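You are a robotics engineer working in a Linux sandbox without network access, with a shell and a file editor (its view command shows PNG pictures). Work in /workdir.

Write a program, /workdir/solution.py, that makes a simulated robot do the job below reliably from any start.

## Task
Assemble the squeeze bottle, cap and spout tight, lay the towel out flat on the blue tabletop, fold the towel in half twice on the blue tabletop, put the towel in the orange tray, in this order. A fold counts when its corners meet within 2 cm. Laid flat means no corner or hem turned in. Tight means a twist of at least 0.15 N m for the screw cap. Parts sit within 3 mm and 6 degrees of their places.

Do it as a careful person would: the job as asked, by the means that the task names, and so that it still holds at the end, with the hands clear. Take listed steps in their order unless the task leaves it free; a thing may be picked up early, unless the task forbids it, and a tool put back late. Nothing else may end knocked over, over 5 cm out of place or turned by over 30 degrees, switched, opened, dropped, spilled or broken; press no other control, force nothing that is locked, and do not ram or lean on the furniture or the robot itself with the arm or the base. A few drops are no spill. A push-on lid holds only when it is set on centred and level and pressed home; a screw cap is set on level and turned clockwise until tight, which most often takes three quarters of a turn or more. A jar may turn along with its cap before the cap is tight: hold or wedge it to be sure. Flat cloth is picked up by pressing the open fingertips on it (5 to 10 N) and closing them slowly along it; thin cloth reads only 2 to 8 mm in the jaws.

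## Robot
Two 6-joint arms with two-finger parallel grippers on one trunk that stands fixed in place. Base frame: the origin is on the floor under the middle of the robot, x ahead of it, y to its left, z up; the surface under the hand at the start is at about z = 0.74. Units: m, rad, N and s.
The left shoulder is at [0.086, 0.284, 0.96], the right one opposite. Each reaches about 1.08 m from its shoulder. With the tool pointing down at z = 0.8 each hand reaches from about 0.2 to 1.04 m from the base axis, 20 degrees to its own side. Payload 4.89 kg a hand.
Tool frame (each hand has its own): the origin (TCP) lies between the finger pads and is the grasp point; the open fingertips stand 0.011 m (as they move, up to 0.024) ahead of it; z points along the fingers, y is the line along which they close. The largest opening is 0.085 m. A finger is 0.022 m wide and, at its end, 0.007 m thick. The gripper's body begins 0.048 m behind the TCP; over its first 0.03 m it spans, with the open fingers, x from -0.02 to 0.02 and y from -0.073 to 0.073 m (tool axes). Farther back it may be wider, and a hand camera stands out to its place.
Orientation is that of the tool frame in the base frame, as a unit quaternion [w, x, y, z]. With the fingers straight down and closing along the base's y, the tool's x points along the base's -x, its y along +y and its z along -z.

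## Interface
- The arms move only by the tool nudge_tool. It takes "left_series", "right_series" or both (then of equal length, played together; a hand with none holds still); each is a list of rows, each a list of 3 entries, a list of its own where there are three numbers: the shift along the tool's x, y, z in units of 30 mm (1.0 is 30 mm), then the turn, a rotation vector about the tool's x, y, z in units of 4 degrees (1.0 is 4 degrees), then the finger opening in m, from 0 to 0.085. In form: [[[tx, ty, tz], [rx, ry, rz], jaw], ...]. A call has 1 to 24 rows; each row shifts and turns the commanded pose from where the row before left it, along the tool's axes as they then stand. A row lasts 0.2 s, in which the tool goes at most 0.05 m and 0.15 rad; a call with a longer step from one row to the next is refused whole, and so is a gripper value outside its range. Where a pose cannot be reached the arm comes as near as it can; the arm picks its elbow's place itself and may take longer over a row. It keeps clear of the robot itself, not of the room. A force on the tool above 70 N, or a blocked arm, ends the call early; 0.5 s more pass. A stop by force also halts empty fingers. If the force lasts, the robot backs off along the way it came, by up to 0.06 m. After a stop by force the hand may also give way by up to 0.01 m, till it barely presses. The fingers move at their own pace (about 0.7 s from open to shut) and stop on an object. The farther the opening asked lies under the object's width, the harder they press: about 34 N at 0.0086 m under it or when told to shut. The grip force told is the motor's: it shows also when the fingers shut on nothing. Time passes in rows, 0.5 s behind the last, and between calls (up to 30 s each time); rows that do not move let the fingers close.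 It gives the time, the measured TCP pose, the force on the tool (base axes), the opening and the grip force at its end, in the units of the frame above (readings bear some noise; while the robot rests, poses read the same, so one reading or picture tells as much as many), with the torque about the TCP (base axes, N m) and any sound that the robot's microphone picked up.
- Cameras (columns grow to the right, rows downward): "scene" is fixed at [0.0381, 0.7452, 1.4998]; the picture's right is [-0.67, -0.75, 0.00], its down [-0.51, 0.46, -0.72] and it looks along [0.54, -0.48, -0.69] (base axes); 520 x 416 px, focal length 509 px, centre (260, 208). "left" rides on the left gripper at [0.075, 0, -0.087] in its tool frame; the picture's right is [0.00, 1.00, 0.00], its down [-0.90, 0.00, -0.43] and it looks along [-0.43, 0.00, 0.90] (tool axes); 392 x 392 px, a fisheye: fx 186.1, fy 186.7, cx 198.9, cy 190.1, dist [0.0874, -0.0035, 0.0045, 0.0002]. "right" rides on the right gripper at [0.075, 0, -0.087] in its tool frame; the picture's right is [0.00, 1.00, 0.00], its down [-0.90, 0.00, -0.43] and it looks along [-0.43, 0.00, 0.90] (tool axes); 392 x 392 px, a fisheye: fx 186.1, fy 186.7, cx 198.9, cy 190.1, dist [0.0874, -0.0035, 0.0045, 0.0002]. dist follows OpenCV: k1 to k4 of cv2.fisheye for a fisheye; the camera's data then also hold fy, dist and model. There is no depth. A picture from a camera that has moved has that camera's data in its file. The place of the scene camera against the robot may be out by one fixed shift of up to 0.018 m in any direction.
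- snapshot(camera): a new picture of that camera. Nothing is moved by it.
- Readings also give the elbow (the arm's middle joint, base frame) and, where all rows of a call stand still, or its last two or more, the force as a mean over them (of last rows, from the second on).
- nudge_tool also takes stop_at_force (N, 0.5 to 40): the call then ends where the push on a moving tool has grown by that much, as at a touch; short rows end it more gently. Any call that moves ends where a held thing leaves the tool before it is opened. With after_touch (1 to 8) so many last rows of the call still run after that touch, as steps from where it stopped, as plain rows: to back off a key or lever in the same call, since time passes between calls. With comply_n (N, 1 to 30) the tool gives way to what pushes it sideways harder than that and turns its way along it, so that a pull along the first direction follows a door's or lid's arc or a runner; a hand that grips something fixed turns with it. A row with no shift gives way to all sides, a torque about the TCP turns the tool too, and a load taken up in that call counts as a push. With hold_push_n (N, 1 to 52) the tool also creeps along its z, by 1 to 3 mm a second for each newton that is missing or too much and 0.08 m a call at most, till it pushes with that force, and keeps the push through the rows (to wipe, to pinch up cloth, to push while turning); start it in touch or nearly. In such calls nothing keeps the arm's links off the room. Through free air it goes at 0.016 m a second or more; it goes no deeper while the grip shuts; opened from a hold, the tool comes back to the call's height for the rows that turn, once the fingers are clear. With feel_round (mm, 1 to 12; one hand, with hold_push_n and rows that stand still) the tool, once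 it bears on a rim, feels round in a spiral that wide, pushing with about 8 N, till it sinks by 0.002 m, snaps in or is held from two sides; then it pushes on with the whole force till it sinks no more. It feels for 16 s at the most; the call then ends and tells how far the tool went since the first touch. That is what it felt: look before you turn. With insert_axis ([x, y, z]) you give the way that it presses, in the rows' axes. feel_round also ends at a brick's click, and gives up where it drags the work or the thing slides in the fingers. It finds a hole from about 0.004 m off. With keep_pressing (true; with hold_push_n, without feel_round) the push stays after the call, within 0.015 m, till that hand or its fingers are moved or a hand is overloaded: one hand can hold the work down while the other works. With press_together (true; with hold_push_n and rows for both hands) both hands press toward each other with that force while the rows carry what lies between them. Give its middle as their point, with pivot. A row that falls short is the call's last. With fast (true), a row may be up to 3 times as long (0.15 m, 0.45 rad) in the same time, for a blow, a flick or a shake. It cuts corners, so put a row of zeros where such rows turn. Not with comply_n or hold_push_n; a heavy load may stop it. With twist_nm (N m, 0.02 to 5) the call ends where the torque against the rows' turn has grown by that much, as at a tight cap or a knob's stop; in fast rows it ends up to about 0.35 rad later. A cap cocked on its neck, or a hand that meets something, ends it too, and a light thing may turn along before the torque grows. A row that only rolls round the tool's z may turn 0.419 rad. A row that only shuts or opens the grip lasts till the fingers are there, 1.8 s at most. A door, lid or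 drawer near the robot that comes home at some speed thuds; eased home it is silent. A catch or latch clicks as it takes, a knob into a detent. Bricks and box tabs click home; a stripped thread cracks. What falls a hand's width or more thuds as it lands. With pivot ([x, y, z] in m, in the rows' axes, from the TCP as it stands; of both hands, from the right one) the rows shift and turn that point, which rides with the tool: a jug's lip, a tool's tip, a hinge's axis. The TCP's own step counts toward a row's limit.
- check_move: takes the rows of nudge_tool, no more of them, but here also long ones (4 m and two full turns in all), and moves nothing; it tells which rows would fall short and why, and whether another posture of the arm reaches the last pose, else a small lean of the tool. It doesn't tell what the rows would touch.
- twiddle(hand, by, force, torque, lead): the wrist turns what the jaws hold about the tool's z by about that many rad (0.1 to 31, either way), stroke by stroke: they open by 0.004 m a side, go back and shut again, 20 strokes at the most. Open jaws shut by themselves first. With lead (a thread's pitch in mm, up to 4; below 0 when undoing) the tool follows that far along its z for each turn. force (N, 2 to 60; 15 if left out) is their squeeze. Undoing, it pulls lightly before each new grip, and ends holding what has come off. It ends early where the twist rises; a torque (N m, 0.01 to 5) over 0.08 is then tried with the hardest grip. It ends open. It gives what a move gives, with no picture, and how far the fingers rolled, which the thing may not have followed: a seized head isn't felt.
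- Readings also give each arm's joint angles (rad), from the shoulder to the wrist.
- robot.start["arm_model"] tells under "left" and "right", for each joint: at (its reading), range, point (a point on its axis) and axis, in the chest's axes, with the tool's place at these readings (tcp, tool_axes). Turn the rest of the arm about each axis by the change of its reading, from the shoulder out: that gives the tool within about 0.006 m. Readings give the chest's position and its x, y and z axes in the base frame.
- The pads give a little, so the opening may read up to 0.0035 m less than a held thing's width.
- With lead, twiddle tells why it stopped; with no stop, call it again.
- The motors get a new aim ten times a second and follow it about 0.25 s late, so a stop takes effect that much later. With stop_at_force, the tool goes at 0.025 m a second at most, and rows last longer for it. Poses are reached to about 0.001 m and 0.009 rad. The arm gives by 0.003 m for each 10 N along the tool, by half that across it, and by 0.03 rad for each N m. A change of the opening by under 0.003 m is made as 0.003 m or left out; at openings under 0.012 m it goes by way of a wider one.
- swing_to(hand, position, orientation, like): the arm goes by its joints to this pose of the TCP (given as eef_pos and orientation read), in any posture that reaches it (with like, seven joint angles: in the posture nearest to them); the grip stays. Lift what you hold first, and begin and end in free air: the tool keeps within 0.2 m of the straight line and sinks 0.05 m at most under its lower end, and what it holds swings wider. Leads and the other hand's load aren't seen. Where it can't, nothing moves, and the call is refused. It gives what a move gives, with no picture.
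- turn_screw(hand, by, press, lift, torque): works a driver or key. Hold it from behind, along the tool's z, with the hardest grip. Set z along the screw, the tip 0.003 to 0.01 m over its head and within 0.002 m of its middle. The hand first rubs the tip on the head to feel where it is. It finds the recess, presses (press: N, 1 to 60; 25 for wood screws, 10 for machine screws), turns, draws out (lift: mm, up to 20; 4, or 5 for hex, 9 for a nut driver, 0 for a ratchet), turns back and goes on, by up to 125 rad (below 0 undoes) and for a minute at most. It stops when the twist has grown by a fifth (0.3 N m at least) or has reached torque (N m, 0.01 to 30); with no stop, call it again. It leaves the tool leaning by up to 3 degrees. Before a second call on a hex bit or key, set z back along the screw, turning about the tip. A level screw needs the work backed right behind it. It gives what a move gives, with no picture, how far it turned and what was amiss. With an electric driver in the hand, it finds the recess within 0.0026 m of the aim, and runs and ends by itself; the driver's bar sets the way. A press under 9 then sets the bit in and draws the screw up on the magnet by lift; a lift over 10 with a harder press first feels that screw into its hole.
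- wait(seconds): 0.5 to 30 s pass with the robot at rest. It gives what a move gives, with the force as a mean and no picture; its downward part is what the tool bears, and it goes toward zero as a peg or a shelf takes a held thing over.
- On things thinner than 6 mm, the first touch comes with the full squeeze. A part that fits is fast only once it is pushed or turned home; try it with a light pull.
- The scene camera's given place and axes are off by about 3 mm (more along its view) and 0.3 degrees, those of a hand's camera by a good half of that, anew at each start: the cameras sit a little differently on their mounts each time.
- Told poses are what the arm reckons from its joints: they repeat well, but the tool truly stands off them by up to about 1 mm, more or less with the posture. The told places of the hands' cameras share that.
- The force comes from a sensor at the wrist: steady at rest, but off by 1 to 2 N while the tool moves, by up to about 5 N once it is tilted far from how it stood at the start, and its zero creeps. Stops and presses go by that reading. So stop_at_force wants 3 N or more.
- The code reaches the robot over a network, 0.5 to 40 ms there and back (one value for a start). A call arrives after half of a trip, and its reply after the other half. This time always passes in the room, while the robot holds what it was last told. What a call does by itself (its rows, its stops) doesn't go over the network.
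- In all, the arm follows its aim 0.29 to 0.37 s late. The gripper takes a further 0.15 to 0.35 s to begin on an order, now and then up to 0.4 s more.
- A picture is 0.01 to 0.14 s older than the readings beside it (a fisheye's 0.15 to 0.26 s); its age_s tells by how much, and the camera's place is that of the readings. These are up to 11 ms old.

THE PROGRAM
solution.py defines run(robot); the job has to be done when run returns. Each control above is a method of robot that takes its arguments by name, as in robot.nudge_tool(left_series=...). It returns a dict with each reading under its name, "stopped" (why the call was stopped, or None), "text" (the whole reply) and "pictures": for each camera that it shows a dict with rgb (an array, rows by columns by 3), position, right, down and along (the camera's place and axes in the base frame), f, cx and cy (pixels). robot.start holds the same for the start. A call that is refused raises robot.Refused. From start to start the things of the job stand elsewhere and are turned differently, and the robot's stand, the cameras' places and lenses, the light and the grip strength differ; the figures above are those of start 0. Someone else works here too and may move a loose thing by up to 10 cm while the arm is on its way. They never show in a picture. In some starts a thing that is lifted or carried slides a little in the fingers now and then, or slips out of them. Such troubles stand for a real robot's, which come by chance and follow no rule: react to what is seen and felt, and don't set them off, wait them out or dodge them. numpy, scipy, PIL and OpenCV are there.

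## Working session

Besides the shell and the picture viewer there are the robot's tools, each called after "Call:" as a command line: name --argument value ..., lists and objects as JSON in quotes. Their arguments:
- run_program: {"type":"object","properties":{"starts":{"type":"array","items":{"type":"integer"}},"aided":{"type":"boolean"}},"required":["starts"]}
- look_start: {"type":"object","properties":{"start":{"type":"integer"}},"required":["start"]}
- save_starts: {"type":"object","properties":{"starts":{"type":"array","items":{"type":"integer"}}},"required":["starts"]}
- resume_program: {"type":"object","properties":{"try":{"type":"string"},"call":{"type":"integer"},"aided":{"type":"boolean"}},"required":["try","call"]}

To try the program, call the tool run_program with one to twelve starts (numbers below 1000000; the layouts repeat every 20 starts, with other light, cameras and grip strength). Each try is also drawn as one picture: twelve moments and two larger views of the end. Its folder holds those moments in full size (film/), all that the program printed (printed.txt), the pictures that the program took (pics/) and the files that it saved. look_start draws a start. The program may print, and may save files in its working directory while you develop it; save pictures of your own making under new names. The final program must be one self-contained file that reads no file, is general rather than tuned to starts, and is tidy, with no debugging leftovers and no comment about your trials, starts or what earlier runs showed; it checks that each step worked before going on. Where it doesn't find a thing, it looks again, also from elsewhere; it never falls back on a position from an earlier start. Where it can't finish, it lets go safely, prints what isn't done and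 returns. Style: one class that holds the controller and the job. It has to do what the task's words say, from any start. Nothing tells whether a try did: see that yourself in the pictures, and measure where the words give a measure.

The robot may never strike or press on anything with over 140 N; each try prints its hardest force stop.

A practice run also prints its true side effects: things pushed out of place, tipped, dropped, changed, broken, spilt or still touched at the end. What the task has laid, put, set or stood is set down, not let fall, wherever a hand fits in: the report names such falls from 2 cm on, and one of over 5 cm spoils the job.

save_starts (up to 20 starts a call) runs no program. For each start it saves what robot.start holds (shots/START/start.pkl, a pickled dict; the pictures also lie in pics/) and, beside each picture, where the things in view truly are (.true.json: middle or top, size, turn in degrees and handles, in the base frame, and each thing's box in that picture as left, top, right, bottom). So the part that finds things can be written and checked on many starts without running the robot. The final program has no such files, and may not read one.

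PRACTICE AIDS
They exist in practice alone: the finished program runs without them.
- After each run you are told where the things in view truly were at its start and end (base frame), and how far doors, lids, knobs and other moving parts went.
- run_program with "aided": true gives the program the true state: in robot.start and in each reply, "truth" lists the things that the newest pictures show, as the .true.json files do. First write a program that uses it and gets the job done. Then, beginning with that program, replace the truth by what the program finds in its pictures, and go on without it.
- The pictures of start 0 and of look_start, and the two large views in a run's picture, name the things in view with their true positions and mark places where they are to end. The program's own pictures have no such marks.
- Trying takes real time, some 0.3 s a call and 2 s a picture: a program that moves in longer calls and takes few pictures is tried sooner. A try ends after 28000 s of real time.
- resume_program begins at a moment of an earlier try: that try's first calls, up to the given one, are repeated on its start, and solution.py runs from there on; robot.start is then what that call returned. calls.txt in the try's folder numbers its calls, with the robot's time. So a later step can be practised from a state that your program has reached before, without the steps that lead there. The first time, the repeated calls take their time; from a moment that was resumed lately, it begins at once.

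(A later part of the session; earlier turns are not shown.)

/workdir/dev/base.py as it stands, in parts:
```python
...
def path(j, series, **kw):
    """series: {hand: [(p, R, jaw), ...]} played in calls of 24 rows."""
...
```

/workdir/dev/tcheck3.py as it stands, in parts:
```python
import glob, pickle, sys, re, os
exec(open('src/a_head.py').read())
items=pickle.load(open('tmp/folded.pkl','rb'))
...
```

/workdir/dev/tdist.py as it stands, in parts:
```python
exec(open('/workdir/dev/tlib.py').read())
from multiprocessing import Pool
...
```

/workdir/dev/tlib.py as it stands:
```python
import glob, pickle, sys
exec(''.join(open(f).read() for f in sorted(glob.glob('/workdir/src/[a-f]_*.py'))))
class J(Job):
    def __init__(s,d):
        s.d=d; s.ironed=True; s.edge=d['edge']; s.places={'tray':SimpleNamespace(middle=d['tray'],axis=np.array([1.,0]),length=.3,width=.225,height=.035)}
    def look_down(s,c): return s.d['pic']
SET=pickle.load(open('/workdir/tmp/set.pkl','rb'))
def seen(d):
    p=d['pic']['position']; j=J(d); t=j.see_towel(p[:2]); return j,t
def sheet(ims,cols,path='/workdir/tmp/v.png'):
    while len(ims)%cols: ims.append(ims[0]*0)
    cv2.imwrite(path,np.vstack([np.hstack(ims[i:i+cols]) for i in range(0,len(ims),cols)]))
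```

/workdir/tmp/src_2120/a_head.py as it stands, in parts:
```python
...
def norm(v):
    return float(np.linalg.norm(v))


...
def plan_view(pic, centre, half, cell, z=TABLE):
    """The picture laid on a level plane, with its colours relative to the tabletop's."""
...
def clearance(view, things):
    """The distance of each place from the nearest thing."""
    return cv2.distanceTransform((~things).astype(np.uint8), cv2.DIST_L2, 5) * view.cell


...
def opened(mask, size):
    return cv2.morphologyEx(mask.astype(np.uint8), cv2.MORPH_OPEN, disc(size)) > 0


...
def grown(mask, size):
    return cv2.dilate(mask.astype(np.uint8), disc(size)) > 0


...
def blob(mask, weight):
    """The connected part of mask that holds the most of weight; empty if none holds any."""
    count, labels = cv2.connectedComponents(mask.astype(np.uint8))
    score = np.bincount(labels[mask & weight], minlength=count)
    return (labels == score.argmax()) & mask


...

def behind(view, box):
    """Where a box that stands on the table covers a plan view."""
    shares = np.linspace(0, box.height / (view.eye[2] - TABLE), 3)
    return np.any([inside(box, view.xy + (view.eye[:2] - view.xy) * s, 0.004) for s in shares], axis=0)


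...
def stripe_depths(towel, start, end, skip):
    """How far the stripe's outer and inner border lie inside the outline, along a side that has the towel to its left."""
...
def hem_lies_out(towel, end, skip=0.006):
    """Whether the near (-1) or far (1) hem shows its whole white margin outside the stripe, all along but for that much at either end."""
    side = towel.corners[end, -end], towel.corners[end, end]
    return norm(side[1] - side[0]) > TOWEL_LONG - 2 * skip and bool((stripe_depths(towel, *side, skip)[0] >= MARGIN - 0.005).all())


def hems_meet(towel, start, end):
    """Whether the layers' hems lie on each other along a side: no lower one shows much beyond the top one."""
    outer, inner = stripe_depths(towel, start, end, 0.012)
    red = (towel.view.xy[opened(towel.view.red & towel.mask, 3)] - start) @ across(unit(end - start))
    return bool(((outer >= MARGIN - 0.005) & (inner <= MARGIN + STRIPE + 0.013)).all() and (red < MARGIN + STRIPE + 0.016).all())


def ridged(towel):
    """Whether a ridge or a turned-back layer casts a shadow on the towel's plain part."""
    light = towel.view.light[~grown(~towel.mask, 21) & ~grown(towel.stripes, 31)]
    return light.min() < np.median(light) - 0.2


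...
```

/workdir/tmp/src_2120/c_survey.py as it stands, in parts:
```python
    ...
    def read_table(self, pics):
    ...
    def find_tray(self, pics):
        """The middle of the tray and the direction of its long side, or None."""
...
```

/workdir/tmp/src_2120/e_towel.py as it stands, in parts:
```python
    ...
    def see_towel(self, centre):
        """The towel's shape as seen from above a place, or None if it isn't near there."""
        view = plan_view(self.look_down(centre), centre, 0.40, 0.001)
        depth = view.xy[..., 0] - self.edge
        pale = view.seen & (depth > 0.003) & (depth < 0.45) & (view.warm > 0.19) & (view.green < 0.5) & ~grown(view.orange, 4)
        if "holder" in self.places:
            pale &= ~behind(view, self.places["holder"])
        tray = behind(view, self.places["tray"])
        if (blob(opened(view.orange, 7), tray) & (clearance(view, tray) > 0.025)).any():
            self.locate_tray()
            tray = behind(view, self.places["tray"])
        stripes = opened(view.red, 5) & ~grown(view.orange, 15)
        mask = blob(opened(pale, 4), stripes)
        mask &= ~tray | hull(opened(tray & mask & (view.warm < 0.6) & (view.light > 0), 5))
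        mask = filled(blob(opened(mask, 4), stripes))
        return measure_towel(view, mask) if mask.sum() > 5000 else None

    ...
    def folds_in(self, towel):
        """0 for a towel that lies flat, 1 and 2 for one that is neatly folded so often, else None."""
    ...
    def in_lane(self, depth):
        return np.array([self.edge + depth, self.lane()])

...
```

```bash
cd /workdir; ls runs/082_start1015 runs/082_start1015/pics | head -30; ls runs/082_start1015/pics | wc -l; head -c 900 runs/082_start1015/pics/$(ls runs/082_start1015/pics | grep json | tail -1); echo; sed -n 230,260p runs/082_start1015/calls.txt | cut -c1-200; nproc; uptime
```

```text
runs/082_start1015:
calls.txt
film
film.png
pics
printed.txt
solution.py

runs/082_start1015/pics:
000_left.json
000_left.png
000_right.json
000_right.png
000_scene.json
000_scene.png
002_left.json
002_left.png
003_right.json
003_right.png
005_left.json
005_left.png
006_right.json
006_right.png
009_left.json
009_left.png
010_right.json
010_right.png
014_left.json
014_left.png
016_left.json
238
{"position": [0.5458, -0.0195, 1.1086], "right": [-0.0024, 1.0, 0.001], "down": [0.9035, 0.0018, 0.4286], "along": [0.4286, 0.0019, -0.9035], "f": 186.1, "cx": 198.9, "cy": 190.1, "fy": 186.7, "dist": [0.0874, -0.0035, 0.0045, 0.0002], "model": "fisheye", "age_s": 0.236}
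230 578.5 s nudge_tool
231 579.9 s nudge_tool
232 582.7 s nudge_tool
233 588.1 s nudge_tool
234 590.1 s nudge_tool
235 591.5 s nudge_tool
236 594.9 s nudge_tool
237 595.7 s nudge_tool
238 599.3 s nudge_tool
239 599.3 s snapshot
240 604.9 s nudge_tool
241 605.7 s nudge_tool
242 607.3 s nudge_tool
243 609.9 s nudge_tool
244 613.7 s nudge_tool
245 617.1 s nudge_tool
246 621.1 s nudge_tool
247 624.1 s nudge_tool
248 629.5 s nudge_tool
249 633.1 s nudge_tool
250 638.5 s nudge_tool
251 640.5 s nudge_tool
252 642.6 s nudge_tool
253 644.0 s nudge_tool
254 645.0 s nudge_tool
255 648.6 s nudge_tool
256 648.6 s snapshot
257 653.9 s nudge_tool
258 655.5 s nudge_tool
259 658.7 s nudge_tool
260 676.9 s nudge_tool
2
 23:32:00 up 19:17,  0 users,  load average: 0.00, 0.00, 0.00
```

```bash
cd /workdir && cat > dev/replay.py <<'EOF'
# replay.py RUN_START first last : judge every towel look of a clean run again, and draw them
import json, os, sys, glob
exec(open('/workdir/dev/tlib.py').read().replace("SET=pickle.load(open('/workdir/tmp/set.pkl','rb'))",""))
from multiprocessing import Pool
run=sys.argv[1]; tx,ty=map(float,sys.argv[2].split(',')); first=int(sys.argv[3]); last=int(sys.argv[4])
D='/workdir/runs/%s/'%run.replace('_','_start')
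T={int(l.split()[0]):float(l.split()[1]) for l in open(D+'calls.txt') if l[0].isdigit()}
def load(f):
    j=json.load(open(f)); p={k:np.array(v) if isinstance(v,list) else v for k,v in j.items()}
    p['rgb']=cv2.imread(f[:-4]+'png')[...,::-1].copy(); p['open']=True; return p
class K(J):
    def locate_tray(s): pass
def one(f):
    n=int(os.path.basename(f).split('_')[0]); pic=load(f)
    j=K(dict(pic=pic,edge=tx-.36,tray=np.array([tx-.11,ty-.365]))); t=j.see_towel(pic['position'][:2])
    v=plan_view(pic,(tx-.17,ty-.1),0.36,0.002); im=np.ascontiguousarray(v.rgb[60:290,20:350,::-1])
    if t is None: return n,'none',im
    c=t.corners
    txt="%s %.3f %.3f %.3f %.4f"%(j.folds_in(t),t.depth,t.breadth,t.fill,t.blunt)
    if t.depth<.26 and t.breadth<.2: txt+=' r%d h%d'%(ridged(t),any(hems_meet(t,c[s,s],c[-s,s]) for s in (-1,1)))
    elif t.fill>.9: txt+=' o%d%d'%(hem_lies_out(t,-1),hem_lies_out(t,1))+(' m%d'%hems_meet(t,c[-1,1],c[-1,-1]) if t.depth<.2 else '')
    cv2.putText(im,"%d %s"%(n,txt),(2,12),0,.4,(0,255,255))
    return n,txt,im
F=[f for f in glob.glob(D+'pics/*.json') if first<=int(os.path.basename(f).split('_')[0])<=last and 'scene' not in f]
F.sort(key=lambda f:int(os.path.basename(f).split('_')[0]))
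with Pool(2) as p: R=p.map(one,F)
pickle.dump(R,open('/workdir/tmp/replay_%s.pkl'%run,'wb'))
print('; '.join("%d t%d %s"%(n,T.get(n,0),txt) for n,txt,_ in R))
EOF
python3 dev/replay.py 082_1015 .72,0 130 2000
```

```text
143 t331 None 0.096 0.084 0.649 0.0449 r1 h0; 145 t339 None 0.182 0.269 0.712 0.0755; 163 t392 None 0.283 0.476 0.611 0.1595; 181 t431 None 0.307 0.457 0.906 0.0242 o10; 197 t481 None 0.262 0.445 0.984 0.0076 o01; 206 t512 0 0.319 0.449 0.971 0.0114 o11; 219 t545 0 0.321 0.448 0.974 0.0114 o11; 233 t588 1 0.167 0.454 0.950 0.0125 o10 m1; 251 t640 2 0.235 0.165 0.963 0.0137 r0 h1; 253 t644 None 0.209 0.139 0.838 0.0726 r1 h0; 262 t681 None 0.234 0.166 0.955 0.0134 r0 h1; 279 t716 None 0.344 0.298 0.722 0.0786; 298 t755 None 0.268 0.441 0.893 0.0352; 313 t799 None 0.261 0.446 0.973 0.0139 o01; 325 t832 0 0.323 0.444 0.973 0.0097 o11; 341 t889 0 0.323 0.443 0.976 0.0086 o11; 356 t930 1 0.164 0.453 0.976 0.0126 o10 m1; 372 t964 None 0.309 0.457 0.916 0.0190 o01; 387 t1009 None 0.310 0.453 0.936 0.0154 o10; 404 t1053 None 0.261 0.449 0.976 0.0099 o01; 416 t1097 0 0.321 0.447 0.975 0.0104 o11; 430 t1154 0 0.322 0.446 0.975 0.0100 o11; 443 t1184 1 0.167 0.454 0.957 0.0109 o10 m1; 459 t1217 None 0.306 0.456 0.918 0.0143 o01; 476 t1276 None 0.295 0.465 0.943 0.0189 o10; 493 t1327 None 0.260 0.446 0.982 0.0094 o01; 502 t1355 0 0.322 0.449 0.974 0.0114 o11; 516 t1406 0 0.322 0.450 0.972 0.0129 o11; 529 t1456 1 0.166 0.455 0.966 0.0112 o10 m1; 546 t1506 None 0.232 0.173 0.946 0.0166 r0 h1; 562 t1541 None 0.352 0.300 0.756 0.0966; 577 t1591 None 0.257 0.464 0.771 0.1148; 592 t1632 None 0.299 0.458 0.935 0.0223 o10; 606 t1677 None 0.254 0.446 0.981 0.0082 o01; 615 t1698 0 0.322 0.447 0.972 0.0105 o11; 630 t1750 0 0.320 0.446 0.979 0.0106 o11; 642 t1793 1 0.166 0.454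 0.968 0.0118 o10 m1; 659 t1848 None 0.231 0.171 0.962 0.0167 r0 h1; 674 t1900 None 0.211 0.296 0.694 0.0914; 690 t1935 None 0.224 0.303 0.753 0.0734; 705 t1988 None 0.202 0.412 0.694 0.0880; 722 t2034 None 0.311 0.440 0.891 0.0315; 736 t2093 None 0.260 0.445 0.965 0.0132 o01; 747 t2137 0 0.322 0.447 0.963 0.0120 o11; 759 t2160 0 0.322 0.447 0.962 0.0123 o11; 771 t2184 1 0.167 0.458 0.939 0.0184 o10 m1; 785 t2229 None 0.312 0.450 0.899 0.0184; 801 t2273 None 0.306 0.447 0.937 0.0127 o10; 816 t2319 None 0.258 0.449 0.971 0.0104 o01; 827 t2358 0 0.322 0.448 0.975 0.0119 o11; 842 t2415 0 0.321 0.446 0.972 0.0115 o11; 857 t2465 1 0.165 0.458 0.956 0.0160 o10 m1; 872 t2502 None 0.305 0.455 0.915 0.0390 o00; 888 t2551 None 0.310 0.449 0.955 0.0233 o10; 903 t2592 None 0.255 0.451 0.962 0.0156 o01; 917 t2641 None 0.295 0.451 0.962 0.0131 o10; 934 t2676 None 0.258 0.452 0.967 0.0117 o00; 950 t2724 None 0.254 0.445 0.964 0.0167 o01; 966 t2782 None 0.321 0.444 0.926 0.0194 o10; 983 t2834 None 0.256 0.447 0.976 0.0069 o01; 992 t2850 0 0.322 0.447 0.975 0.0104 o11; 1004 t2876 0 0.322 0.447 0.970 0.0114 o11; 1016 t2911 1 0.167 0.453 0.948 0.0132 o10 m1; 1029 t2944 None 0.310 0.446 0.929 0.0158 o01; 1044 t2991 None 0.300 0.457 0.940 0.0155 o10; 1058 t3027 None 0.255 0.445 0.982 0.0076 o01; 1069 t3078 0 0.323 0.447 0.971 0.0132 o11; 1081 t3121 0 0.322 0.446 0.975 0.0128 o11; 1094 t3153 1 0.166 0.454 0.959 0.0133 o10 m1; 1110 t3216 None 0.233 0.180 0.938 0.0214 r1 h0; 1127 t3256 None 0.218 0.281 0.732 0.0669; 1144 t3301 None 0.232 0.457 0.891 0.0222; 1157 t3333 None 0.321 0.447 0.898 0.0314; 1173 t3391 None 0.310 0.455 0.934 0.0150 o10; 1189 t3439 None 0.260 0.455 0.958 0.0139 o01; 1198 t3471 0 0.322 0.451 0.966 0.0121 o11; 1210 t3517 0 0.321 0.449 0.969 0.0126 o11; 1224 t3561 1 0.165 0.451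 0.953 0.0147 o10 m1; 1242 t3632 None 0.227 0.175 0.965 0.0100 r1 h1; 1260 t3695 None 0.403 0.259 0.657 0.1145; 1275 t3746 None 0.383 0.277 0.755 0.0751; 1292 t3781 None 0.303 0.451 0.929 0.0187 o10; 1309 t3834 None 0.259 0.450 0.974 0.0095 o01; 1325 t3883 None 0.302 0.460 0.931 0.0170 o10; 1341 t3932 None 0.292 0.449 0.968 0.0111 o10; 1355 t3960 None 0.261 0.447 0.975 0.0099 o01; 1365 t4004 0 0.320 0.448 0.979 0.0124 o11; 1379 t0 0 0.320 0.447 0.980 0.0127 o11; 1391 t0 1 0.165 0.456 0.963 0.0118 o10 m1; 1404 t0 None 0.309 0.449 0.930 0.0163 o01; 1420 t0 0 0.323 0.445 0.970 0.0089 o11; 1432 t0 0 0.321 0.444 0.975 0.0087 o11
```

```bash
cd /workdir && cat > dev/rsheet.py <<'EOF'
import pickle,sys,numpy as np,cv2
R={r[0]:r[2] for r in pickle.load(open('/workdir/tmp/replay_%s.pkl'%sys.argv[1],'rb'))}
ims=[R[int(n)] for n in sys.argv[3:]]; cols=int(sys.argv[2])
while len(ims)%cols: ims.append(ims[0]*0)
cv2.imwrite('/workdir/tmp/v.png',np.vstack([np.hstack(ims[i:i+cols]) for i in range(0,len(ims),cols)]))
EOF
python3 dev/rsheet.py 082_1015 4 233 251 262 341 356 372 443 459 529 546 642 659 857 1016 1110 1242
cat > dev/tjit.py <<'EOF'
import json, os, sys, glob
exec(open('/workdir/dev/tlib.py').read().replace("SET=pickle.load(open('/workdir/tmp/set.pkl','rb'))",""))
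def load(f):
    j=json.load(open(f)); p={k:np.array(v) if isinstance(v,list) else v for k,v in j.items()}
    p['rgb']=cv2.imread(f[:-4]+'png')[...,::-1].copy(); p['open']=True; return p
class K(J):
    def locate_tray(s): pass
tx,ty=.72,0
for n in (233,356,443,529,642,771,857,1016,1094,1224,1391):
    pic=load(glob.glob('runs/082_start1015/pics/%03d_*.json'%n)[0]); out=[]
    for d in ((0,0),(.0005,0),(.0003,.0005)):
        j=K(dict(pic=pic,edge=tx-.36,tray=np.array([tx-.11,ty-.365]))); t=j.see_towel(pic['position'][:2]+d); c=t.corners
        o,i=stripe_depths(t,c[-1,1],c[-1,-1],0.006)
        out.append((j.folds_in(t),round(float(np.nanmin(o)),4),int(np.isnan(o).sum()),round(float(np.nanmax(i)),4),round(norm(c[-1,1]-c[-1,-1]),4)))
    print(n,out)
EOF
python3 dev/tjit.py
```

```text
233 [(1, 0.021, 0, 0.042, 0.4357), (1, 0.022, 0, 0.043, 0.4363), (1, 0.021, 0, 0.043, 0.4364)]
356 [(1, 0.021, 0, 0.042, 0.4339), (1, 0.021, 0, 0.042, 0.4335), (1, 0.021, 0, 0.042, 0.4333)]
443 [(1, 0.021, 0, 0.043, 0.438), (1, 0.021, 0, 0.043, 0.438), (1, 0.021, 0, 0.043, 0.4379)]
529 [(1, 0.021, 0, 0.043, 0.4355), (1, 0.021, 0, 0.043, 0.4359), (1, 0.021, 0, 0.043, 0.4359)]
642 [(1, 0.021, 0, 0.043, 0.4351), (1, 0.021, 0, 0.043, 0.4347), (1, 0.021, 0, 0.043, 0.436)]
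771 [(1, 0.021, 0, 0.042, 0.4348), (1, 0.021, 0, 0.042, 0.4339), (1, 0.021, 0, 0.042, 0.4344)]
857 [(1, 0.021, 0, 0.043, 0.4331), (1, 0.021, 0, 0.043, 0.4332), (1, 0.021, 0, 0.043, 0.4333)]
1016 [(1, 0.021, 0, 0.042, 0.4358), (1, 0.021, 0, 0.042, 0.4352), (1, 0.021, 0, 0.043, 0.4356)]
1094 [(1, 0.021, 0, 0.042, 0.4342), (1, 0.021, 0, 0.043, 0.4335), (1, 0.021, 0, 0.042, 0.4341)]
1224 [(1, 0.02, 0, 0.042, 0.4367), (1, 0.02, 0, 0.042, 0.4367), (1, 0.019, 0, 0.041, 0.4366)]
1391 [(1, 0.021, 0, 0.042, 0.4362), (1, 0.021, 0, 0.043, 0.4365), (1, 0.021, 0, 0.042, 0.4366)]
```

View /workdir/tmp/v.png

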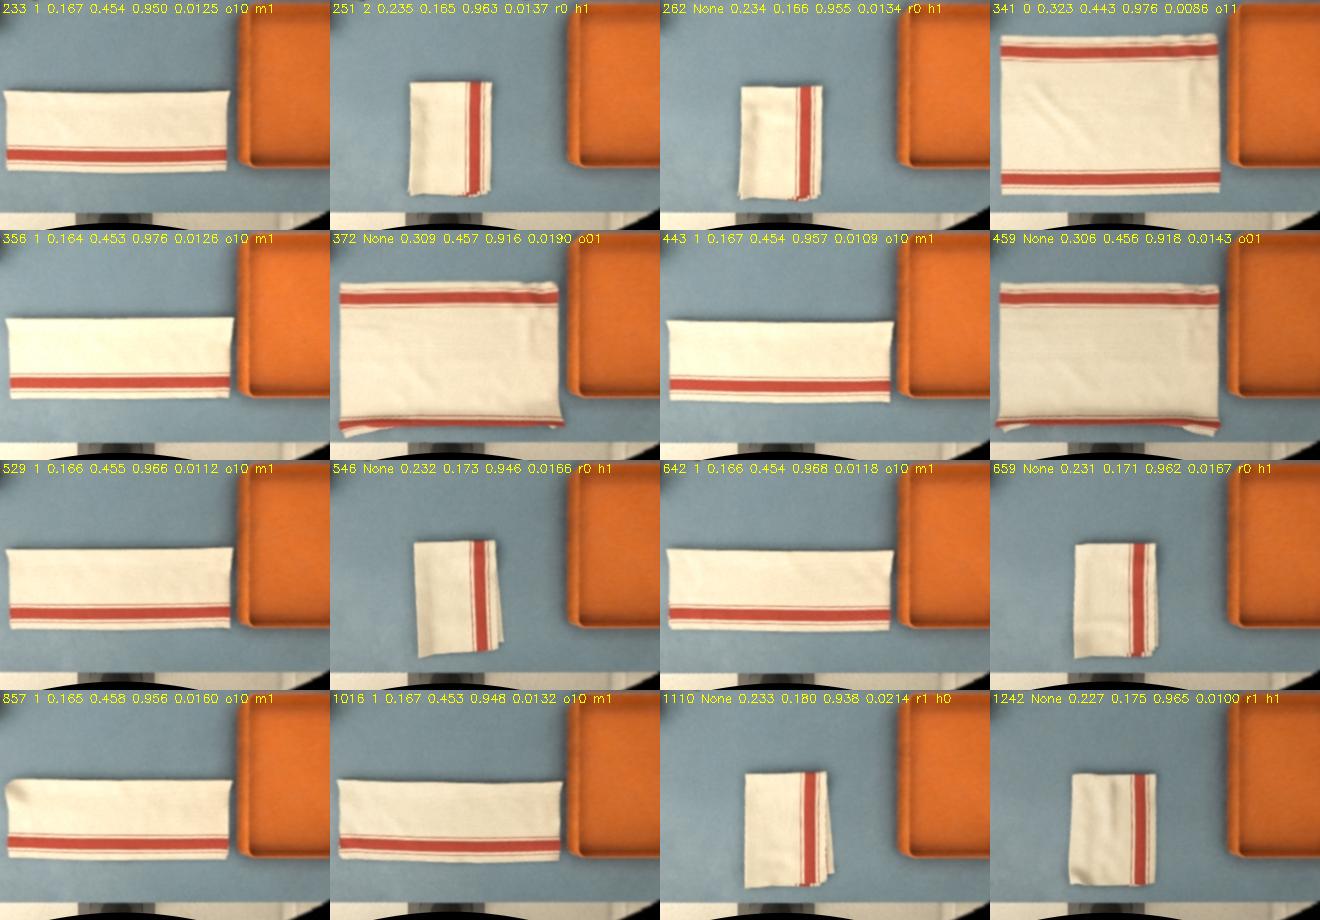

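```bash
cd /workdir && cat > dev/tjit2.py <<'EOF'
import json, os, sys, glob
exec(open('/workdir/dev/tlib.py').read().replace("SET=pickle.load(open('/workdir/tmp/set.pkl','rb'))",""))
def load(n):
    f=glob.glob('runs/082_start1015/pics/%03d_*.json'%n)[0]
    j=json.load(open(f)); p={k:np.array(v) if isinstance(v,list) else v for k,v in j.items()}
    p['rgb']=cv2.imread(f[:-4]+'png')[...,::-1].copy(); p['open']=True; return p
class K(J):
    def locate_tray(s): print('moved')
j=K(dict(pic=None,edge=.36,tray=np.array([.61,-.365])))
P=[load(n) for n in (2,3,5,6,9,10)]; print(j.find_tray(P)); j.read_table(P); print(j.edge)
tr=j.find_tray([load(253)]); print(tr); j.places['tray']=tr
ims=[]
for n in (356,443,529,642,771,857,1016,1094,1224,1391):
    j.d['pic']=load(n); t=j.see_towel(j.in_lane(0.18)); c=t.corners
    o,i=stripe_depths(t,c[-1,1],c[-1,-1],0.006)
    print(n,j.folds_in(t),"%.4f %.4f %.3f %.4f"%(t.depth,t.breadth,t.fill,t.blunt),round(float(np.nanmin(o)),4),int(np.isnan(o).sum()),round(float(np.nanmax(i)),4),round(norm(c[-1,1]-c[-1,-1]),4))
    im=np.ascontiguousarray(t.view.rgb[...,::-1]); im[t.mask & grown(~t.mask,3)]=(0,255,0); ims.append(im[300:560,560:700])
sheet(ims,10)
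EOF
python3 dev/tjit2.py
```

```text
namespace(middle=array([ 0.6125, -0.365 ]), axis=array([ 1.000000e+00, -6.123234e-17]), length=0.2925, width=0.2275, height=0.035)
0.3637499999999999
namespace(middle=array([ 0.6125 , -0.36625]), axis=array([ 1.000000e+00, -6.123234e-17]), length=0.2925, width=0.215, height=0.035)
356 None 0.1677 0.4592 0.946 0.0201 0.021 0 0.042 0.4329
443 None 0.1737 0.4602 0.910 0.0178 0.021 0 0.042 0.4377
529 1 0.1668 0.4612 0.950 0.0172 0.021 0 0.043 0.436
642 1 0.1678 0.4600 0.947 0.0176 0.021 0 0.042 0.4348
771 None 0.1763 0.4649 0.876 0.0249 0.021 0 0.043 0.4348
857 None 0.1775 0.4649 0.875 0.0254 0.021 0 0.043 0.4326
1016 None 0.1764 0.4620 0.886 0.0218 0.021 0 0.042 0.436
1094 1 0.1672 0.4602 0.939 0.0197 0.021 0 0.042 0.4336
1224 1 0.1647 0.4522 0.952 0.0153 0.019 0 0.042 0.4363
1391 None 0.1685 0.4623 0.929 0.0190 0.021 0 0.042 0.4372
```

View /workdir/tmp/v.png

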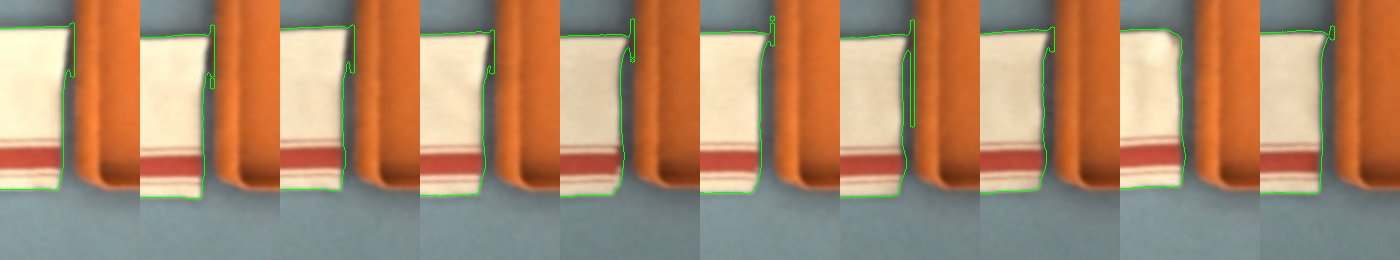

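```bash
cd /workdir && python3 - <<'EOF'
p='src/e_towel.py'; s=open(p).read()
def rep(a,b):
    global s
    assert s.count(a)==1,(s.count(a),a)
    s=s.replace(a,b)
rep('''        tray = behind(view, self.places["tray"])
        if (blob(opened(view.orange, 7), tray) & (clearance(view, tray) > 0.025)).any():
            self.locate_tray()
            tray = behind(view, self.places["tray"])
''','''        tray = behind(view, self.places["tray"], 0.025)
        if (blob(opened(view.orange, 7), tray) & ~tray).any():
            self.locate_tray()
            tray = behind(view, self.places["tray"], 0.025)
''')
rep('behind(view, self.places["holder"])','behind(view, self.places["holder"], 0.004)')
open(p,'w').write(s)
p='src/a_head.py'; s=open(p).read()
rep('''def behind(view, box):
    """Where a box that stands on the table covers a plan view."""''','''def behind(view, box, margin):
    """Where a box that stands on the table, with a margin round it, covers a plan view."""''')
rep('* s, 0.004) for s in shares]','* s, margin) for s in shares]')
open(p,'w').write(s)
EOF
python3 dev/tjit2.py; python3 dev/replay.py 082_1017 .67,-.1 150 2000; echo; python3 dev/replay.py 082_1019 .82,-.1 150 2000
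```

```text
namespace(middle=array([ 0.6125, -0.365 ]), axis=array([ 1.000000e+00, -6.123234e-17]), length=0.2925, width=0.2275, height=0.035)
0.3637499999999999
namespace(middle=array([ 0.6125 , -0.36625]), axis=array([ 1.000000e+00, -6.123234e-17]), length=0.2925, width=0.215, height=0.035)
356 1 0.1641 0.4520 0.975 0.0111 0.021 0 0.042 0.4338
443 1 0.1665 0.4530 0.957 0.0115 0.021 0 0.042 0.4377
529 1 0.1660 0.4531 0.965 0.0116 0.021 0 0.043 0.436
642 1 0.1660 0.4531 0.964 0.0118 0.021 0 0.042 0.4352
771 1 0.1665 0.4550 0.943 0.0181 0.021 0 0.043 0.4336
857 1 0.1646 0.4540 0.959 0.0131 0.021 0 0.043 0.4317
1016 1 0.1672 0.4491 0.950 0.0129 0.021 0 0.042 0.4361
1094 1 0.1656 0.4521 0.959 0.0119 0.021 0 0.042 0.4337
1224 1 0.1647 0.4474 0.957 0.0153 0.019 0 0.042 0.4358
1391 1 0.1645 0.4511 0.972 0.0105 0.021 0 0.042 0.4368
151 t294 None 0.110 0.111 0.617 0.0656 r1 h0; 154 t299 None 0.196 0.160 0.622 0.0742 r1 h0; 166 t336 None 0.111 0.113 0.622 0.0645 r1 h0; 181 t379 None 0.111 0.113 0.624 0.0666 r1 h0; 183 t385 None 0.194 0.267 0.726 0.0772; 197 t421 None 0.194 0.306 0.786 0.0624; 214 t462 None 0.307 0.515 0.581 0.1857; 232 t514 None 0.320 0.435 0.926 0.0584 o10; 252 t559 None 0.263 0.441 0.968 0.0203 o00; 268 t594 None 0.302 0.454 0.940 0.0184 o10; 288 t649 None 0.262 0.528 0.826 0.0918; 300 t686 0 0.323 0.445 0.973 0.0089 o11; 312 t726 0 0.324 0.444 0.972 0.0086 o11; 326 t755 1 0.165 0.452 0.966 0.0107 o10 m1; 343 t809 2 0.229 0.166 0.970 0.0078 r0 h1; 345 t812 None 0.210 0.144 0.818 0.0750 r1 h0; 361 t862 None 0.225 0.162 0.999 0.0062 r1 h1; 363 t864 None 0.226 0.162 0.995 0.0068 r1 h1; 378 t915 None 0.168 0.332 0.774 0.0904; 396 t961 None 0.293 0.333 0.671 0.1317; 412 t1008 None 0.284 0.432 0.584 0.1365; 431 t1073 None 0.268 0.458 0.648 0.1124; 447 t1117 None 0.303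 0.369 0.833 0.0794; 462 t1163 None 0.317 0.348 0.942 0.0219 o00; 477 t1202 None 0.294 0.365 0.919 0.0238 o00; 492 t1237 None 0.300 0.401 0.956 0.0538 o00; 507 t1267 None 0.317 0.425 0.938 0.0416 o00; 521 t1311 None 0.308 0.444 0.923 0.0480 o00; 537 t1366 None 0.291 0.441 0.828 0.1040; 556 t1410 None 0.260 0.461 0.940 0.0322 o00; 573 t1443 None 0.297 0.445 0.963 0.0154 o00; 589 t1484 None 0.292 0.446 0.969 0.0150 o10; 605 t1539 None 0.267 0.534 0.818 0.0937; 614 t1561 0 0.321 0.445 0.983 0.0145 o11; 630 t1599 0 0.322 0.444 0.980 0.0095 o11; 643 t1637 1 0.165 0.449 0.967 0.0118 o10 m1; 657 t1671 None 0.190 0.421 0.820 0.0402; 672 t1696 None 0.292 0.444 0.958 0.0205 o10; 689 t1732 None 0.264 0.448 0.957 0.0254 o00; 706 t1776 None 0.314 0.444 0.921 0.0339 o00; 724 t1833 None 0.268 0.526 0.807 0.0991; 736 t1867 0 0.323 0.445 0.972 0.0173 o11; 750 t1907 None 0.322 0.449 0.968 0.0216 o11; 762 t1942 1 0.163 0.447 0.965 0.0116 o10 m1; 779 t1986 None 0.231 0.191 0.897 0.0208 r1 h0; 790 t2008 None 0.231 0.185 0.899 0.0228 r1 h0; 806 t2055 None 0.322 0.321 0.840 0.0790; 823 t2107 None 0.313 0.439 0.913 0.0455 o10; 840 t2158 None 0.266 0.445 0.966 0.0136 o01; 850 t2189 0 0.324 0.445 0.969 0.0133 o11; 864 t2224 0 0.323 0.447 0.971 0.0101 o11; 876 t2261 1 0.166 0.451 0.968 0.0112 o10 m1; 893 t2303 None 0.235 0.166 0.967 0.0176 r1 h1; 910 t2360 None 0.337 0.307 0.790 0.0744; 924 t2393 None 0.304 0.360 0.858 0.0706; 940 t2433 None 0.306 0.451 0.929 0.0241 o00; 956 t2467 None 0.260 0.536 0.810 0.1011; 971 t2507 None 0.304 0.456 0.928 0.0206 o00; 985 t2539 None 0.291 0.446 0.972 0.0120 o10; 1003 t2585 None 0.258 0.441 0.986 0.0080 o01; 1015 t2623 0 0.323 0.444 0.980 0.0101 o11; 1027 t2647 0 0.323 0.444 0.974 0.0089 o11; 1039 t2686 1 0.168 0.451 0.953 0.0118 o10 m1; 1054 t2727 None 0.319 0.447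 0.906 0.0187 o01; 1071 t2775 None 0.317 0.447 0.966 0.0120 o10; 1080 t0 None 0.316 0.449 0.965 0.0118 o10; 1092 t0 0 0.321 0.448 0.975 0.0103 o11; 1106 t0 1 0.166 0.452 0.965 0.0093 o10 m1; 1123 t0 2 0.229 0.165 0.976 0.0090 r0 h1; 1125 t0 None 0.208 0.146 0.821 0.0745 r1 h0; 1140 t0 2 0.228 0.165 0.985 0.0064 r0 h1; 1142 t0 2 0.229 0.165 0.985 0.0071 r0 h1

151 t287 None 0.274 0.271 0.665 0.1310; 162 t322 None 0.141 0.204 0.876 0.0419; 178 t373 None 0.143 0.204 0.876 0.0423; 180 t378 None 0.173 0.269 0.763 0.0707; 197 t424 None 0.304 0.428 0.853 0.0459; 214 t459 None 0.312 0.438 0.942 0.0365 o00; 229 t508 None 0.252 0.441 0.972 0.0127 o01; 239 t537 0 0.319 0.438 0.977 0.0093 o11; 254 t580 0 0.317 0.437 0.977 0.0080 o11; 268 t610 1 0.163 0.446 0.966 0.0114 o10 m1; 286 t653 None 0.232 0.168 0.946 0.0121 r0 h1; 306 t718 None 0.278 0.249 0.770 0.0989; 324 t773 None 0.272 0.256 0.740 0.0654; 340 t819 None 0.382 0.307 0.714 0.1382; 355 t856 None 0.313 0.374 0.822 0.0627; 370 t899 None 0.270 0.493 0.586 0.1833; 385 t935 None 0.311 0.418 0.730 0.0897; 401 t970 None 0.286 0.436 0.861 0.0961; 416 t1015 None 0.313 0.437 0.946 0.0179 o00; 433 t1067 None 0.253 0.441 0.964 0.0097 o01; 442 t1087 0 0.319 0.440 0.963 0.0102 o11; 457 t1120 0 0.317 0.439 0.965 0.0105 o11; 472 t1174 1 0.162 0.444 0.964 0.0100 o10 m1; 490 t1228 None 0.225 0.170 0.952 0.0099 r0 h1; 497 t1246 None 0.225 0.170 0.954 0.0101 r0 h1; 505 t1271 None 0.225 0.170 0.952 0.0102 r0 h1; 519 t1325 None 0.224 0.171 0.941 0.0113 r0 h1; 537 t1369 None 0.353 0.176 0.561 0.1166; 552 t1412 None 0.414 0.310 0.784 0.1427; 557 t1426 None 0.414 0.310 0.784 0.1424; 561 t1441 None 0.414 0.310 0.784 0.1423; 580 t1495 None 0.367 0.331 0.860 0.0417; 595 t1539 None 0.310 0.388 0.799 0.0857; 613 t1594 None 0.304 0.379 0.785 0.0767; 628 t1644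 None 0.286 0.381 0.908 0.0286 o00; 644 t1704 None 0.290 0.421 0.918 0.0320 o00; 662 t1757 None 0.286 0.407 0.807 0.1140; 675 t1800 None 0.309 0.410 0.890 0.0471; 692 t1842 None 0.305 0.442 0.924 0.0190 o10; 708 t1881 None 0.252 0.437 0.983 0.0140 o00; 723 t1918 None 0.306 0.439 0.933 0.0202 o10; 737 t1970 None 0.288 0.440 0.964 0.0141 o00; 754 t2016 None 0.265 0.434 0.971 0.0094 o01; 763 t2032 0 0.319 0.438 0.972 0.0090 o11; 775 t0 0 0.317 0.439 0.981 0.0090 o11; 788 t0 1 0.161 0.448 0.978 0.0122 o10 m1; 805 t0 2 0.228 0.165 0.969 0.0120 r0 h1; 807 t0 None 0.212 0.144 0.836 0.0715 r1 h0; 825 t0 2 0.223 0.166 0.976 0.0083 r0 h1; 827 t0 2 0.224 0.166 0.975 0.0089 r0 h1
```

```bash
cd /workdir && python3 dev/rsheet.py 082_1019 4 268 286 306 324 472 490 497 505 519 537 552 561 && cp tmp/v.png tmp/v1.png && python3 dev/rsheet.py 082_1017 4 343 363 643 657 762 779 790 806 876 893 1039 1054 && cp tmp/v.png tmp/v2.png; grep -n -i -E "fall|reach|short" runs/082_start1019/calls.txt | head; sed -n 478,510p runs/082_start1019/calls.txt | tr '\n' ';'
```

```text
478 1195.5 s nudge_tool;479 1198.8 s nudge_tool;480 1200.2 s nudge_tool;481 1201.2 s nudge_tool;482 1204.8 s nudge_tool;483 1204.8 s snapshot;484 1210.4 s nudge_tool;485 1211.4 s wait;486 1212.4 s nudge_tool;487 1214.3 s nudge_tool;488 1221.5 s nudge_tool;489 1225.3 s nudge_tool;490 1228.5 s nudge_tool;491 1230.4 s nudge_tool;492 1233.2 s nudge_tool;493 1238.7 s nudge_tool;494 1240.7 s nudge_tool;495 1242.1 s nudge_tool;496 1243.1 s nudge_tool;497 1246.7 s nudge_tool;498 1246.7 s snapshot;499 1252.3 s nudge_tool;500 1253.3 s wait;501 1258.8 s nudge_tool;502 1258.9 s snapshot;503 1264.5 s nudge_tool;504 1265.5 s wait;505 1271.0 s nudge_tool;506 1271.1 s snapshot;507 1276.7 s nudge_tool;508 1277.7 s wait;509 1278.5 s nudge_tool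;510 1280.1 s nudge_tool;
```

View /workdir/tmp/v1.png

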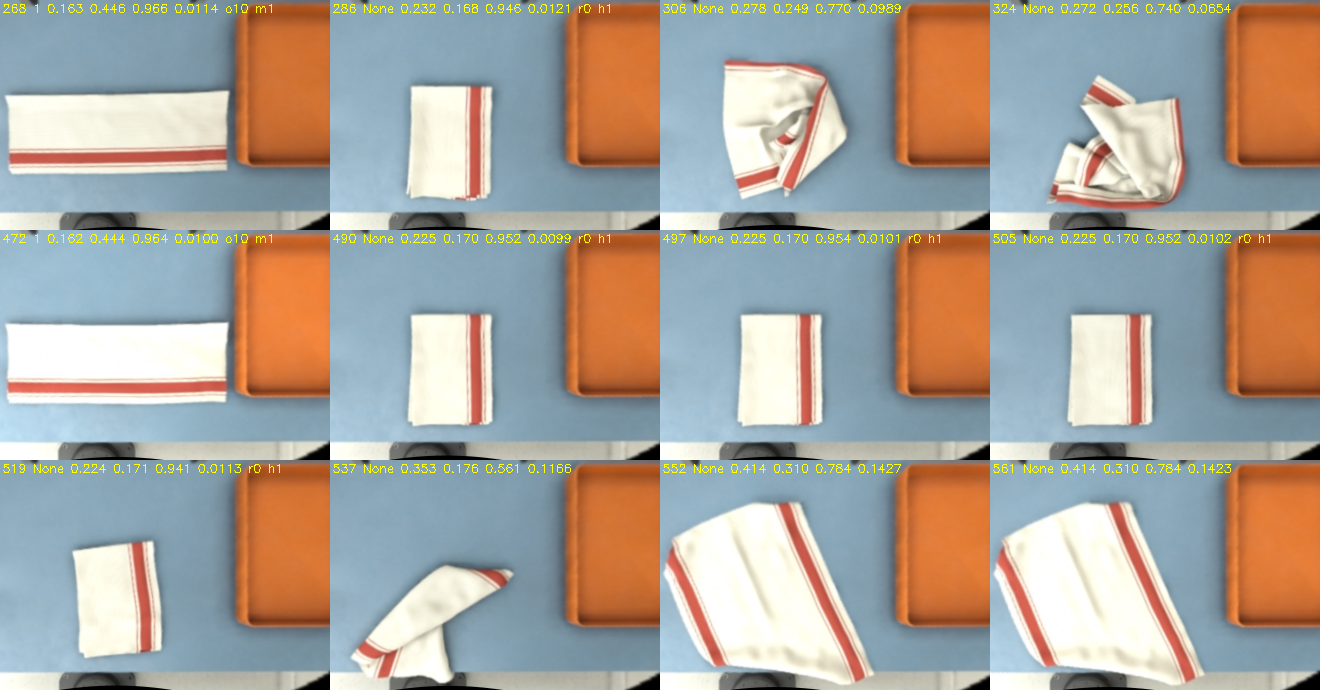

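View /workdir/tmp/v2.png

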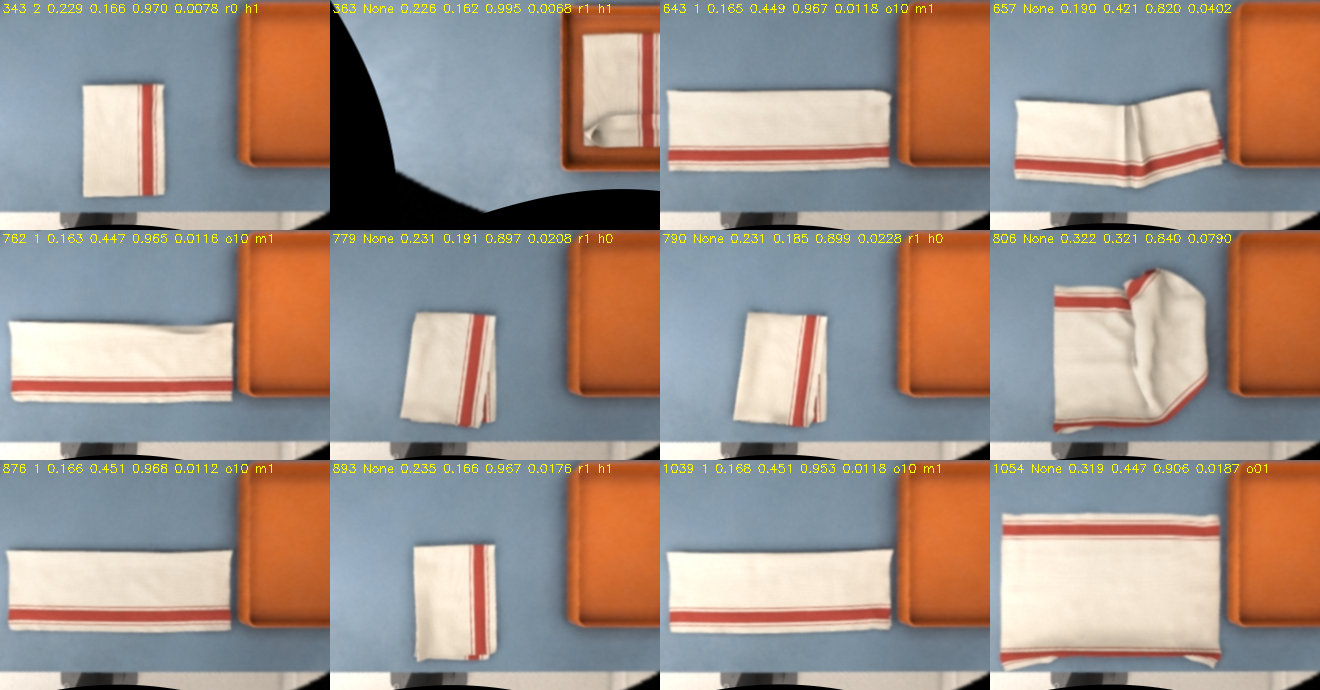

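```bash
cd /workdir && cat > dev/tdist2.py <<'EOF'
exec(open('/workdir/dev/tlib.py').read())
from multiprocessing import Pool
class K(J):
    def locate_tray(s): pass
def f(i):
    d=SET[i]; j=K(d); t=j.see_towel(d['pic']['position'][:2])
    if t is None or t.fill<.9 or not .2<t.depth<.26: return None
    c=t.corners
    return d['name'],round(d['gap']*1000),t.depth,t.breadth,t.fill,t.blunt,int(ridged(t)),int(any(hems_meet(t,c[s,s],c[-s,s]) for s in (-1,1))),j.folds_in(t)
with Pool(2) as p: R=[r for r in p.map(f,[i for i,d in enumerate(SET) if d['kind']=='fold']) if r]
pickle.dump(R,open('tmp/dist.pkl','wb'))
print(sum(r[-1]==2 and r[1]<=20 for r in R),sum(r[-1]==2 and r[1]>20 for r in R))
for r in sorted(R,key=lambda r:r[1]):
    if r[-1] is None and (r[1]<=20 or (r[7] and not r[6])): print("%s %d  %.3f %.3f %.3f %.4f r%d h%d %s"%r)
EOF
python3 dev/tdist2.py
```

```text
122 6
055_306:346 9  0.228 0.165 0.976 0.0078 r1 h1 None
055_300:300 10  0.229 0.168 0.966 0.0112 r1 h1 None
037_6:096 12  0.231 0.168 0.980 0.0087 r1 h1 None
055_318:294 12  0.226 0.168 0.978 0.0093 r1 h1 None
055_317:259 14  0.234 0.167 0.957 0.0091 r0 h1 None
060_342:212 14  0.230 0.172 0.951 0.0119 r0 h1 None
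060_357:365 14  0.229 0.165 0.983 0.0095 r1 h1 None
040_2:092 15  0.224 0.162 0.977 0.0073 r1 h1 None
041_12:100 17  0.232 0.169 0.967 0.0132 r1 h1 None
041_13:104 17  0.226 0.166 0.981 0.0091 r1 h1 None
050_210:098 17  0.223 0.171 0.950 0.0147 r0 h1 None
050_210:108 17  0.219 0.171 0.944 0.0173 r0 h1 None
060_353:249 17  0.237 0.165 0.960 0.0120 r0 h1 None
037_6:081 18  0.231 0.167 0.976 0.0087 r1 h1 None
060_359:293 18  0.237 0.166 0.965 0.0131 r0 h1 None
049_101:217 19  0.225 0.166 0.977 0.0074 r1 h0 None
049_104:250 19  0.223 0.166 0.985 0.0102 r1 h0 None
066_494:338 19  0.230 0.177 0.936 0.0136 r1 h1 None
081_512:139 19  0.234 0.166 0.970 0.0142 r1 h1 None
065_442:107 22  0.226 0.174 0.934 0.0170 r0 h1 None
066_481:324 23  0.235 0.172 0.957 0.0119 r0 h1 None
066_481:336 24  0.237 0.172 0.941 0.0128 r0 h1 None
081_531:096 28  0.232 0.170 0.957 0.0153 r0 h1 None
032_2:015 48  0.228 0.167 0.957 0.0110 r0 h1 None
030_4:179 49  0.229 0.169 0.925 0.0216 r0 h1 None
```

```bash
cd /workdir && grep -h mishap runs/06[06]_*/log.txt runs/055_*/log.txt | sed -E 's/^ *[0-9]* mishap //; s/row [0-9]+/row N/' | cut -c1-110 | sort | uniq -c | sort -rn; grep -l "cap is not fairly" runs/06[06]_*/log.txt | tr '\n' ' '; echo; grep -B7 -A8 "cap is not fairly" $(grep -l "cap is not fairly" runs/066_*/log.txt | head -2) | cut -c1-190 | head -50; grep -h -o "stopped.*" runs/0[4-6]*_*/trace.txt | grep -i -E "sank|two sides|snap|feel|felt" | sed -E 's/row [0-9]+/row N/' | cut -c1-150 | sort | uniq -c
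```

```text
     17 stopped in row N (left hand): the held thing left the tool; the commanded pose is now the measured one
     16 the towel is not in the fingers
     16 the fingers met something on the way to the cap
      8 stopped in row N (right hand): the held thing left the tool; the commanded pose is now the measured one
      5 a pose is out of reach
      4 the cap is not fairly in the fingers
      2 stopped in row N (left hand): the force on the tool passed its limit at 80 N (the readings are from after the 
      1 stopped in row N (right hand): the force on the tool passed its limit at 81 N (the readings are from after the
      1 stopped in row N (left hand): the force on the tool passed its limit at 116 N (the readings are from after the
      1 stopped in row N (left hand): the force on the tool passed its limit at 112 N (the readings are from after the
      1 stopped in row N (left hand): the force on the tool passed its limit at 109 N (the readings are from after the
runs/060_start341/log.txt runs/066_start488/log.txt runs/066_start495/log.txt 
runs/066_start488/log.txt- mount [1.0512, 0.3143, -1.968]
runs/066_start488/log.txt- locate 42 tube  err [-0.3, 0.1]
runs/066_start488/log.txt-      53 dip tube [0.6, 0.436, 0.959] tilt 0 inhand [0.0, -0.8, 78.6]
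runs/066_start488/log.txt- locate 53 bottle 0 err [-0.8, 0.8]
runs/066_start488/log.txt-      64 dip tube [0.571, 0.436, 0.81] tilt 0
runs/066_start488/log.txt- locate 64 bottle 1 err [-0.2, 0.6]
runs/066_start488/log.txt- locate 68 cap  err [-1.3, 1.3]
runs/066_start488/log.txt:   76 mishap the cap is not fairly in the fingers
runs/066_start488/log.txt-      82 screw cap [0.808, 0.438, 0.752] tilt 0
runs/066_start488/log.txt- survey 90 edge 0.4087 tray [0.6562, -0.3188] {'tube': [], 'cap': [[0.804, 0.441], [0.776, 0.454]], 'spout': [[0.864, 0.306]], 'bottle': [[0.574, 0.439], [0.844, 0.
runs/066_start488/log.txt- locate 92 bottle 1 err [-0.4, 0.7]
runs/066_start488/log.txt- locate 96 cap  err [-0.8, 1.3]
runs/066_start488/log.txt-      107 screw cap [0.588, 0.438, 0.959] tilt 1 inhand [-2.1, -0.3, 20.4]
runs/066_start488/log.txt- locate 107 bottle 1 err [-0.0, 0.6]
runs/066_start488/log.txt- locate 113 bottle 1 err [-0.4, 0.5]
runs/066_start488/log.txt-  cap down True
--
runs/066_start495/log.txt- mount [-0.0844, 0.5472, 2.3091]
runs/066_start495/log.txt- locate 42 tube  err [0.3, -0.4]
runs/066_start495/log.txt-      51 dip tube [0.551, 0.445, 0.958] tilt 1 inhand [-0.6, -0.1, 79.1]
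runs/066_start495/log.txt- locate 51 bottle 0 err [0.6, -0.3]
runs/066_start495/log.txt-      64 dip tube [0.52, 0.446, 0.81] tilt 0
runs/066_start495/log.txt- locate 64 bottle 1 err [0.9, -0.1]
runs/066_start495/log.txt- locate 68 cap  err [-0.7, 0.3]
runs/066_start495/log.txt:   74 mishap the cap is not fairly in the fingers
runs/066_start495/log.txt-      80 screw cap [0.566, 0.389, 0.752] tilt 0
runs/066_start495/log.txt- survey 88 edge 0.3612 tray [0.605, -0.3662] {'tube': [], 'cap': [[0.566, 0.389]], 'spout': [[0.746, 0.246], [0.756, 0.216]], 'bottle': [[0.519, 0.449], [0.809, 0.5
runs/066_start495/log.txt- locate 90 bottle 1 err [0.8, -0.1]
runs/066_start495/log.txt- locate 94 cap  err [0.1, 0.2]
runs/066_start495/log.txt- survey 105 edge 0.3612 tray [0.6062, -0.3662] {'tube': [], 'cap': [[0.566, 0.389]], 'spout': [[0.746, 0.241]], 'bottle': [[0.519, 0.449], [0.764, 0.274], [0.824, 0
runs/066_start495/log.txt- locate 107 bottle 1 err [0.5, -0.1]
runs/066_start495/log.txt-      121 squeeze bottle [0.521, 0.228, 0.804] tilt 0
runs/066_start495/log.txt-      121 dip tube [0.521, 0.228, 0.81] tilt 0
```

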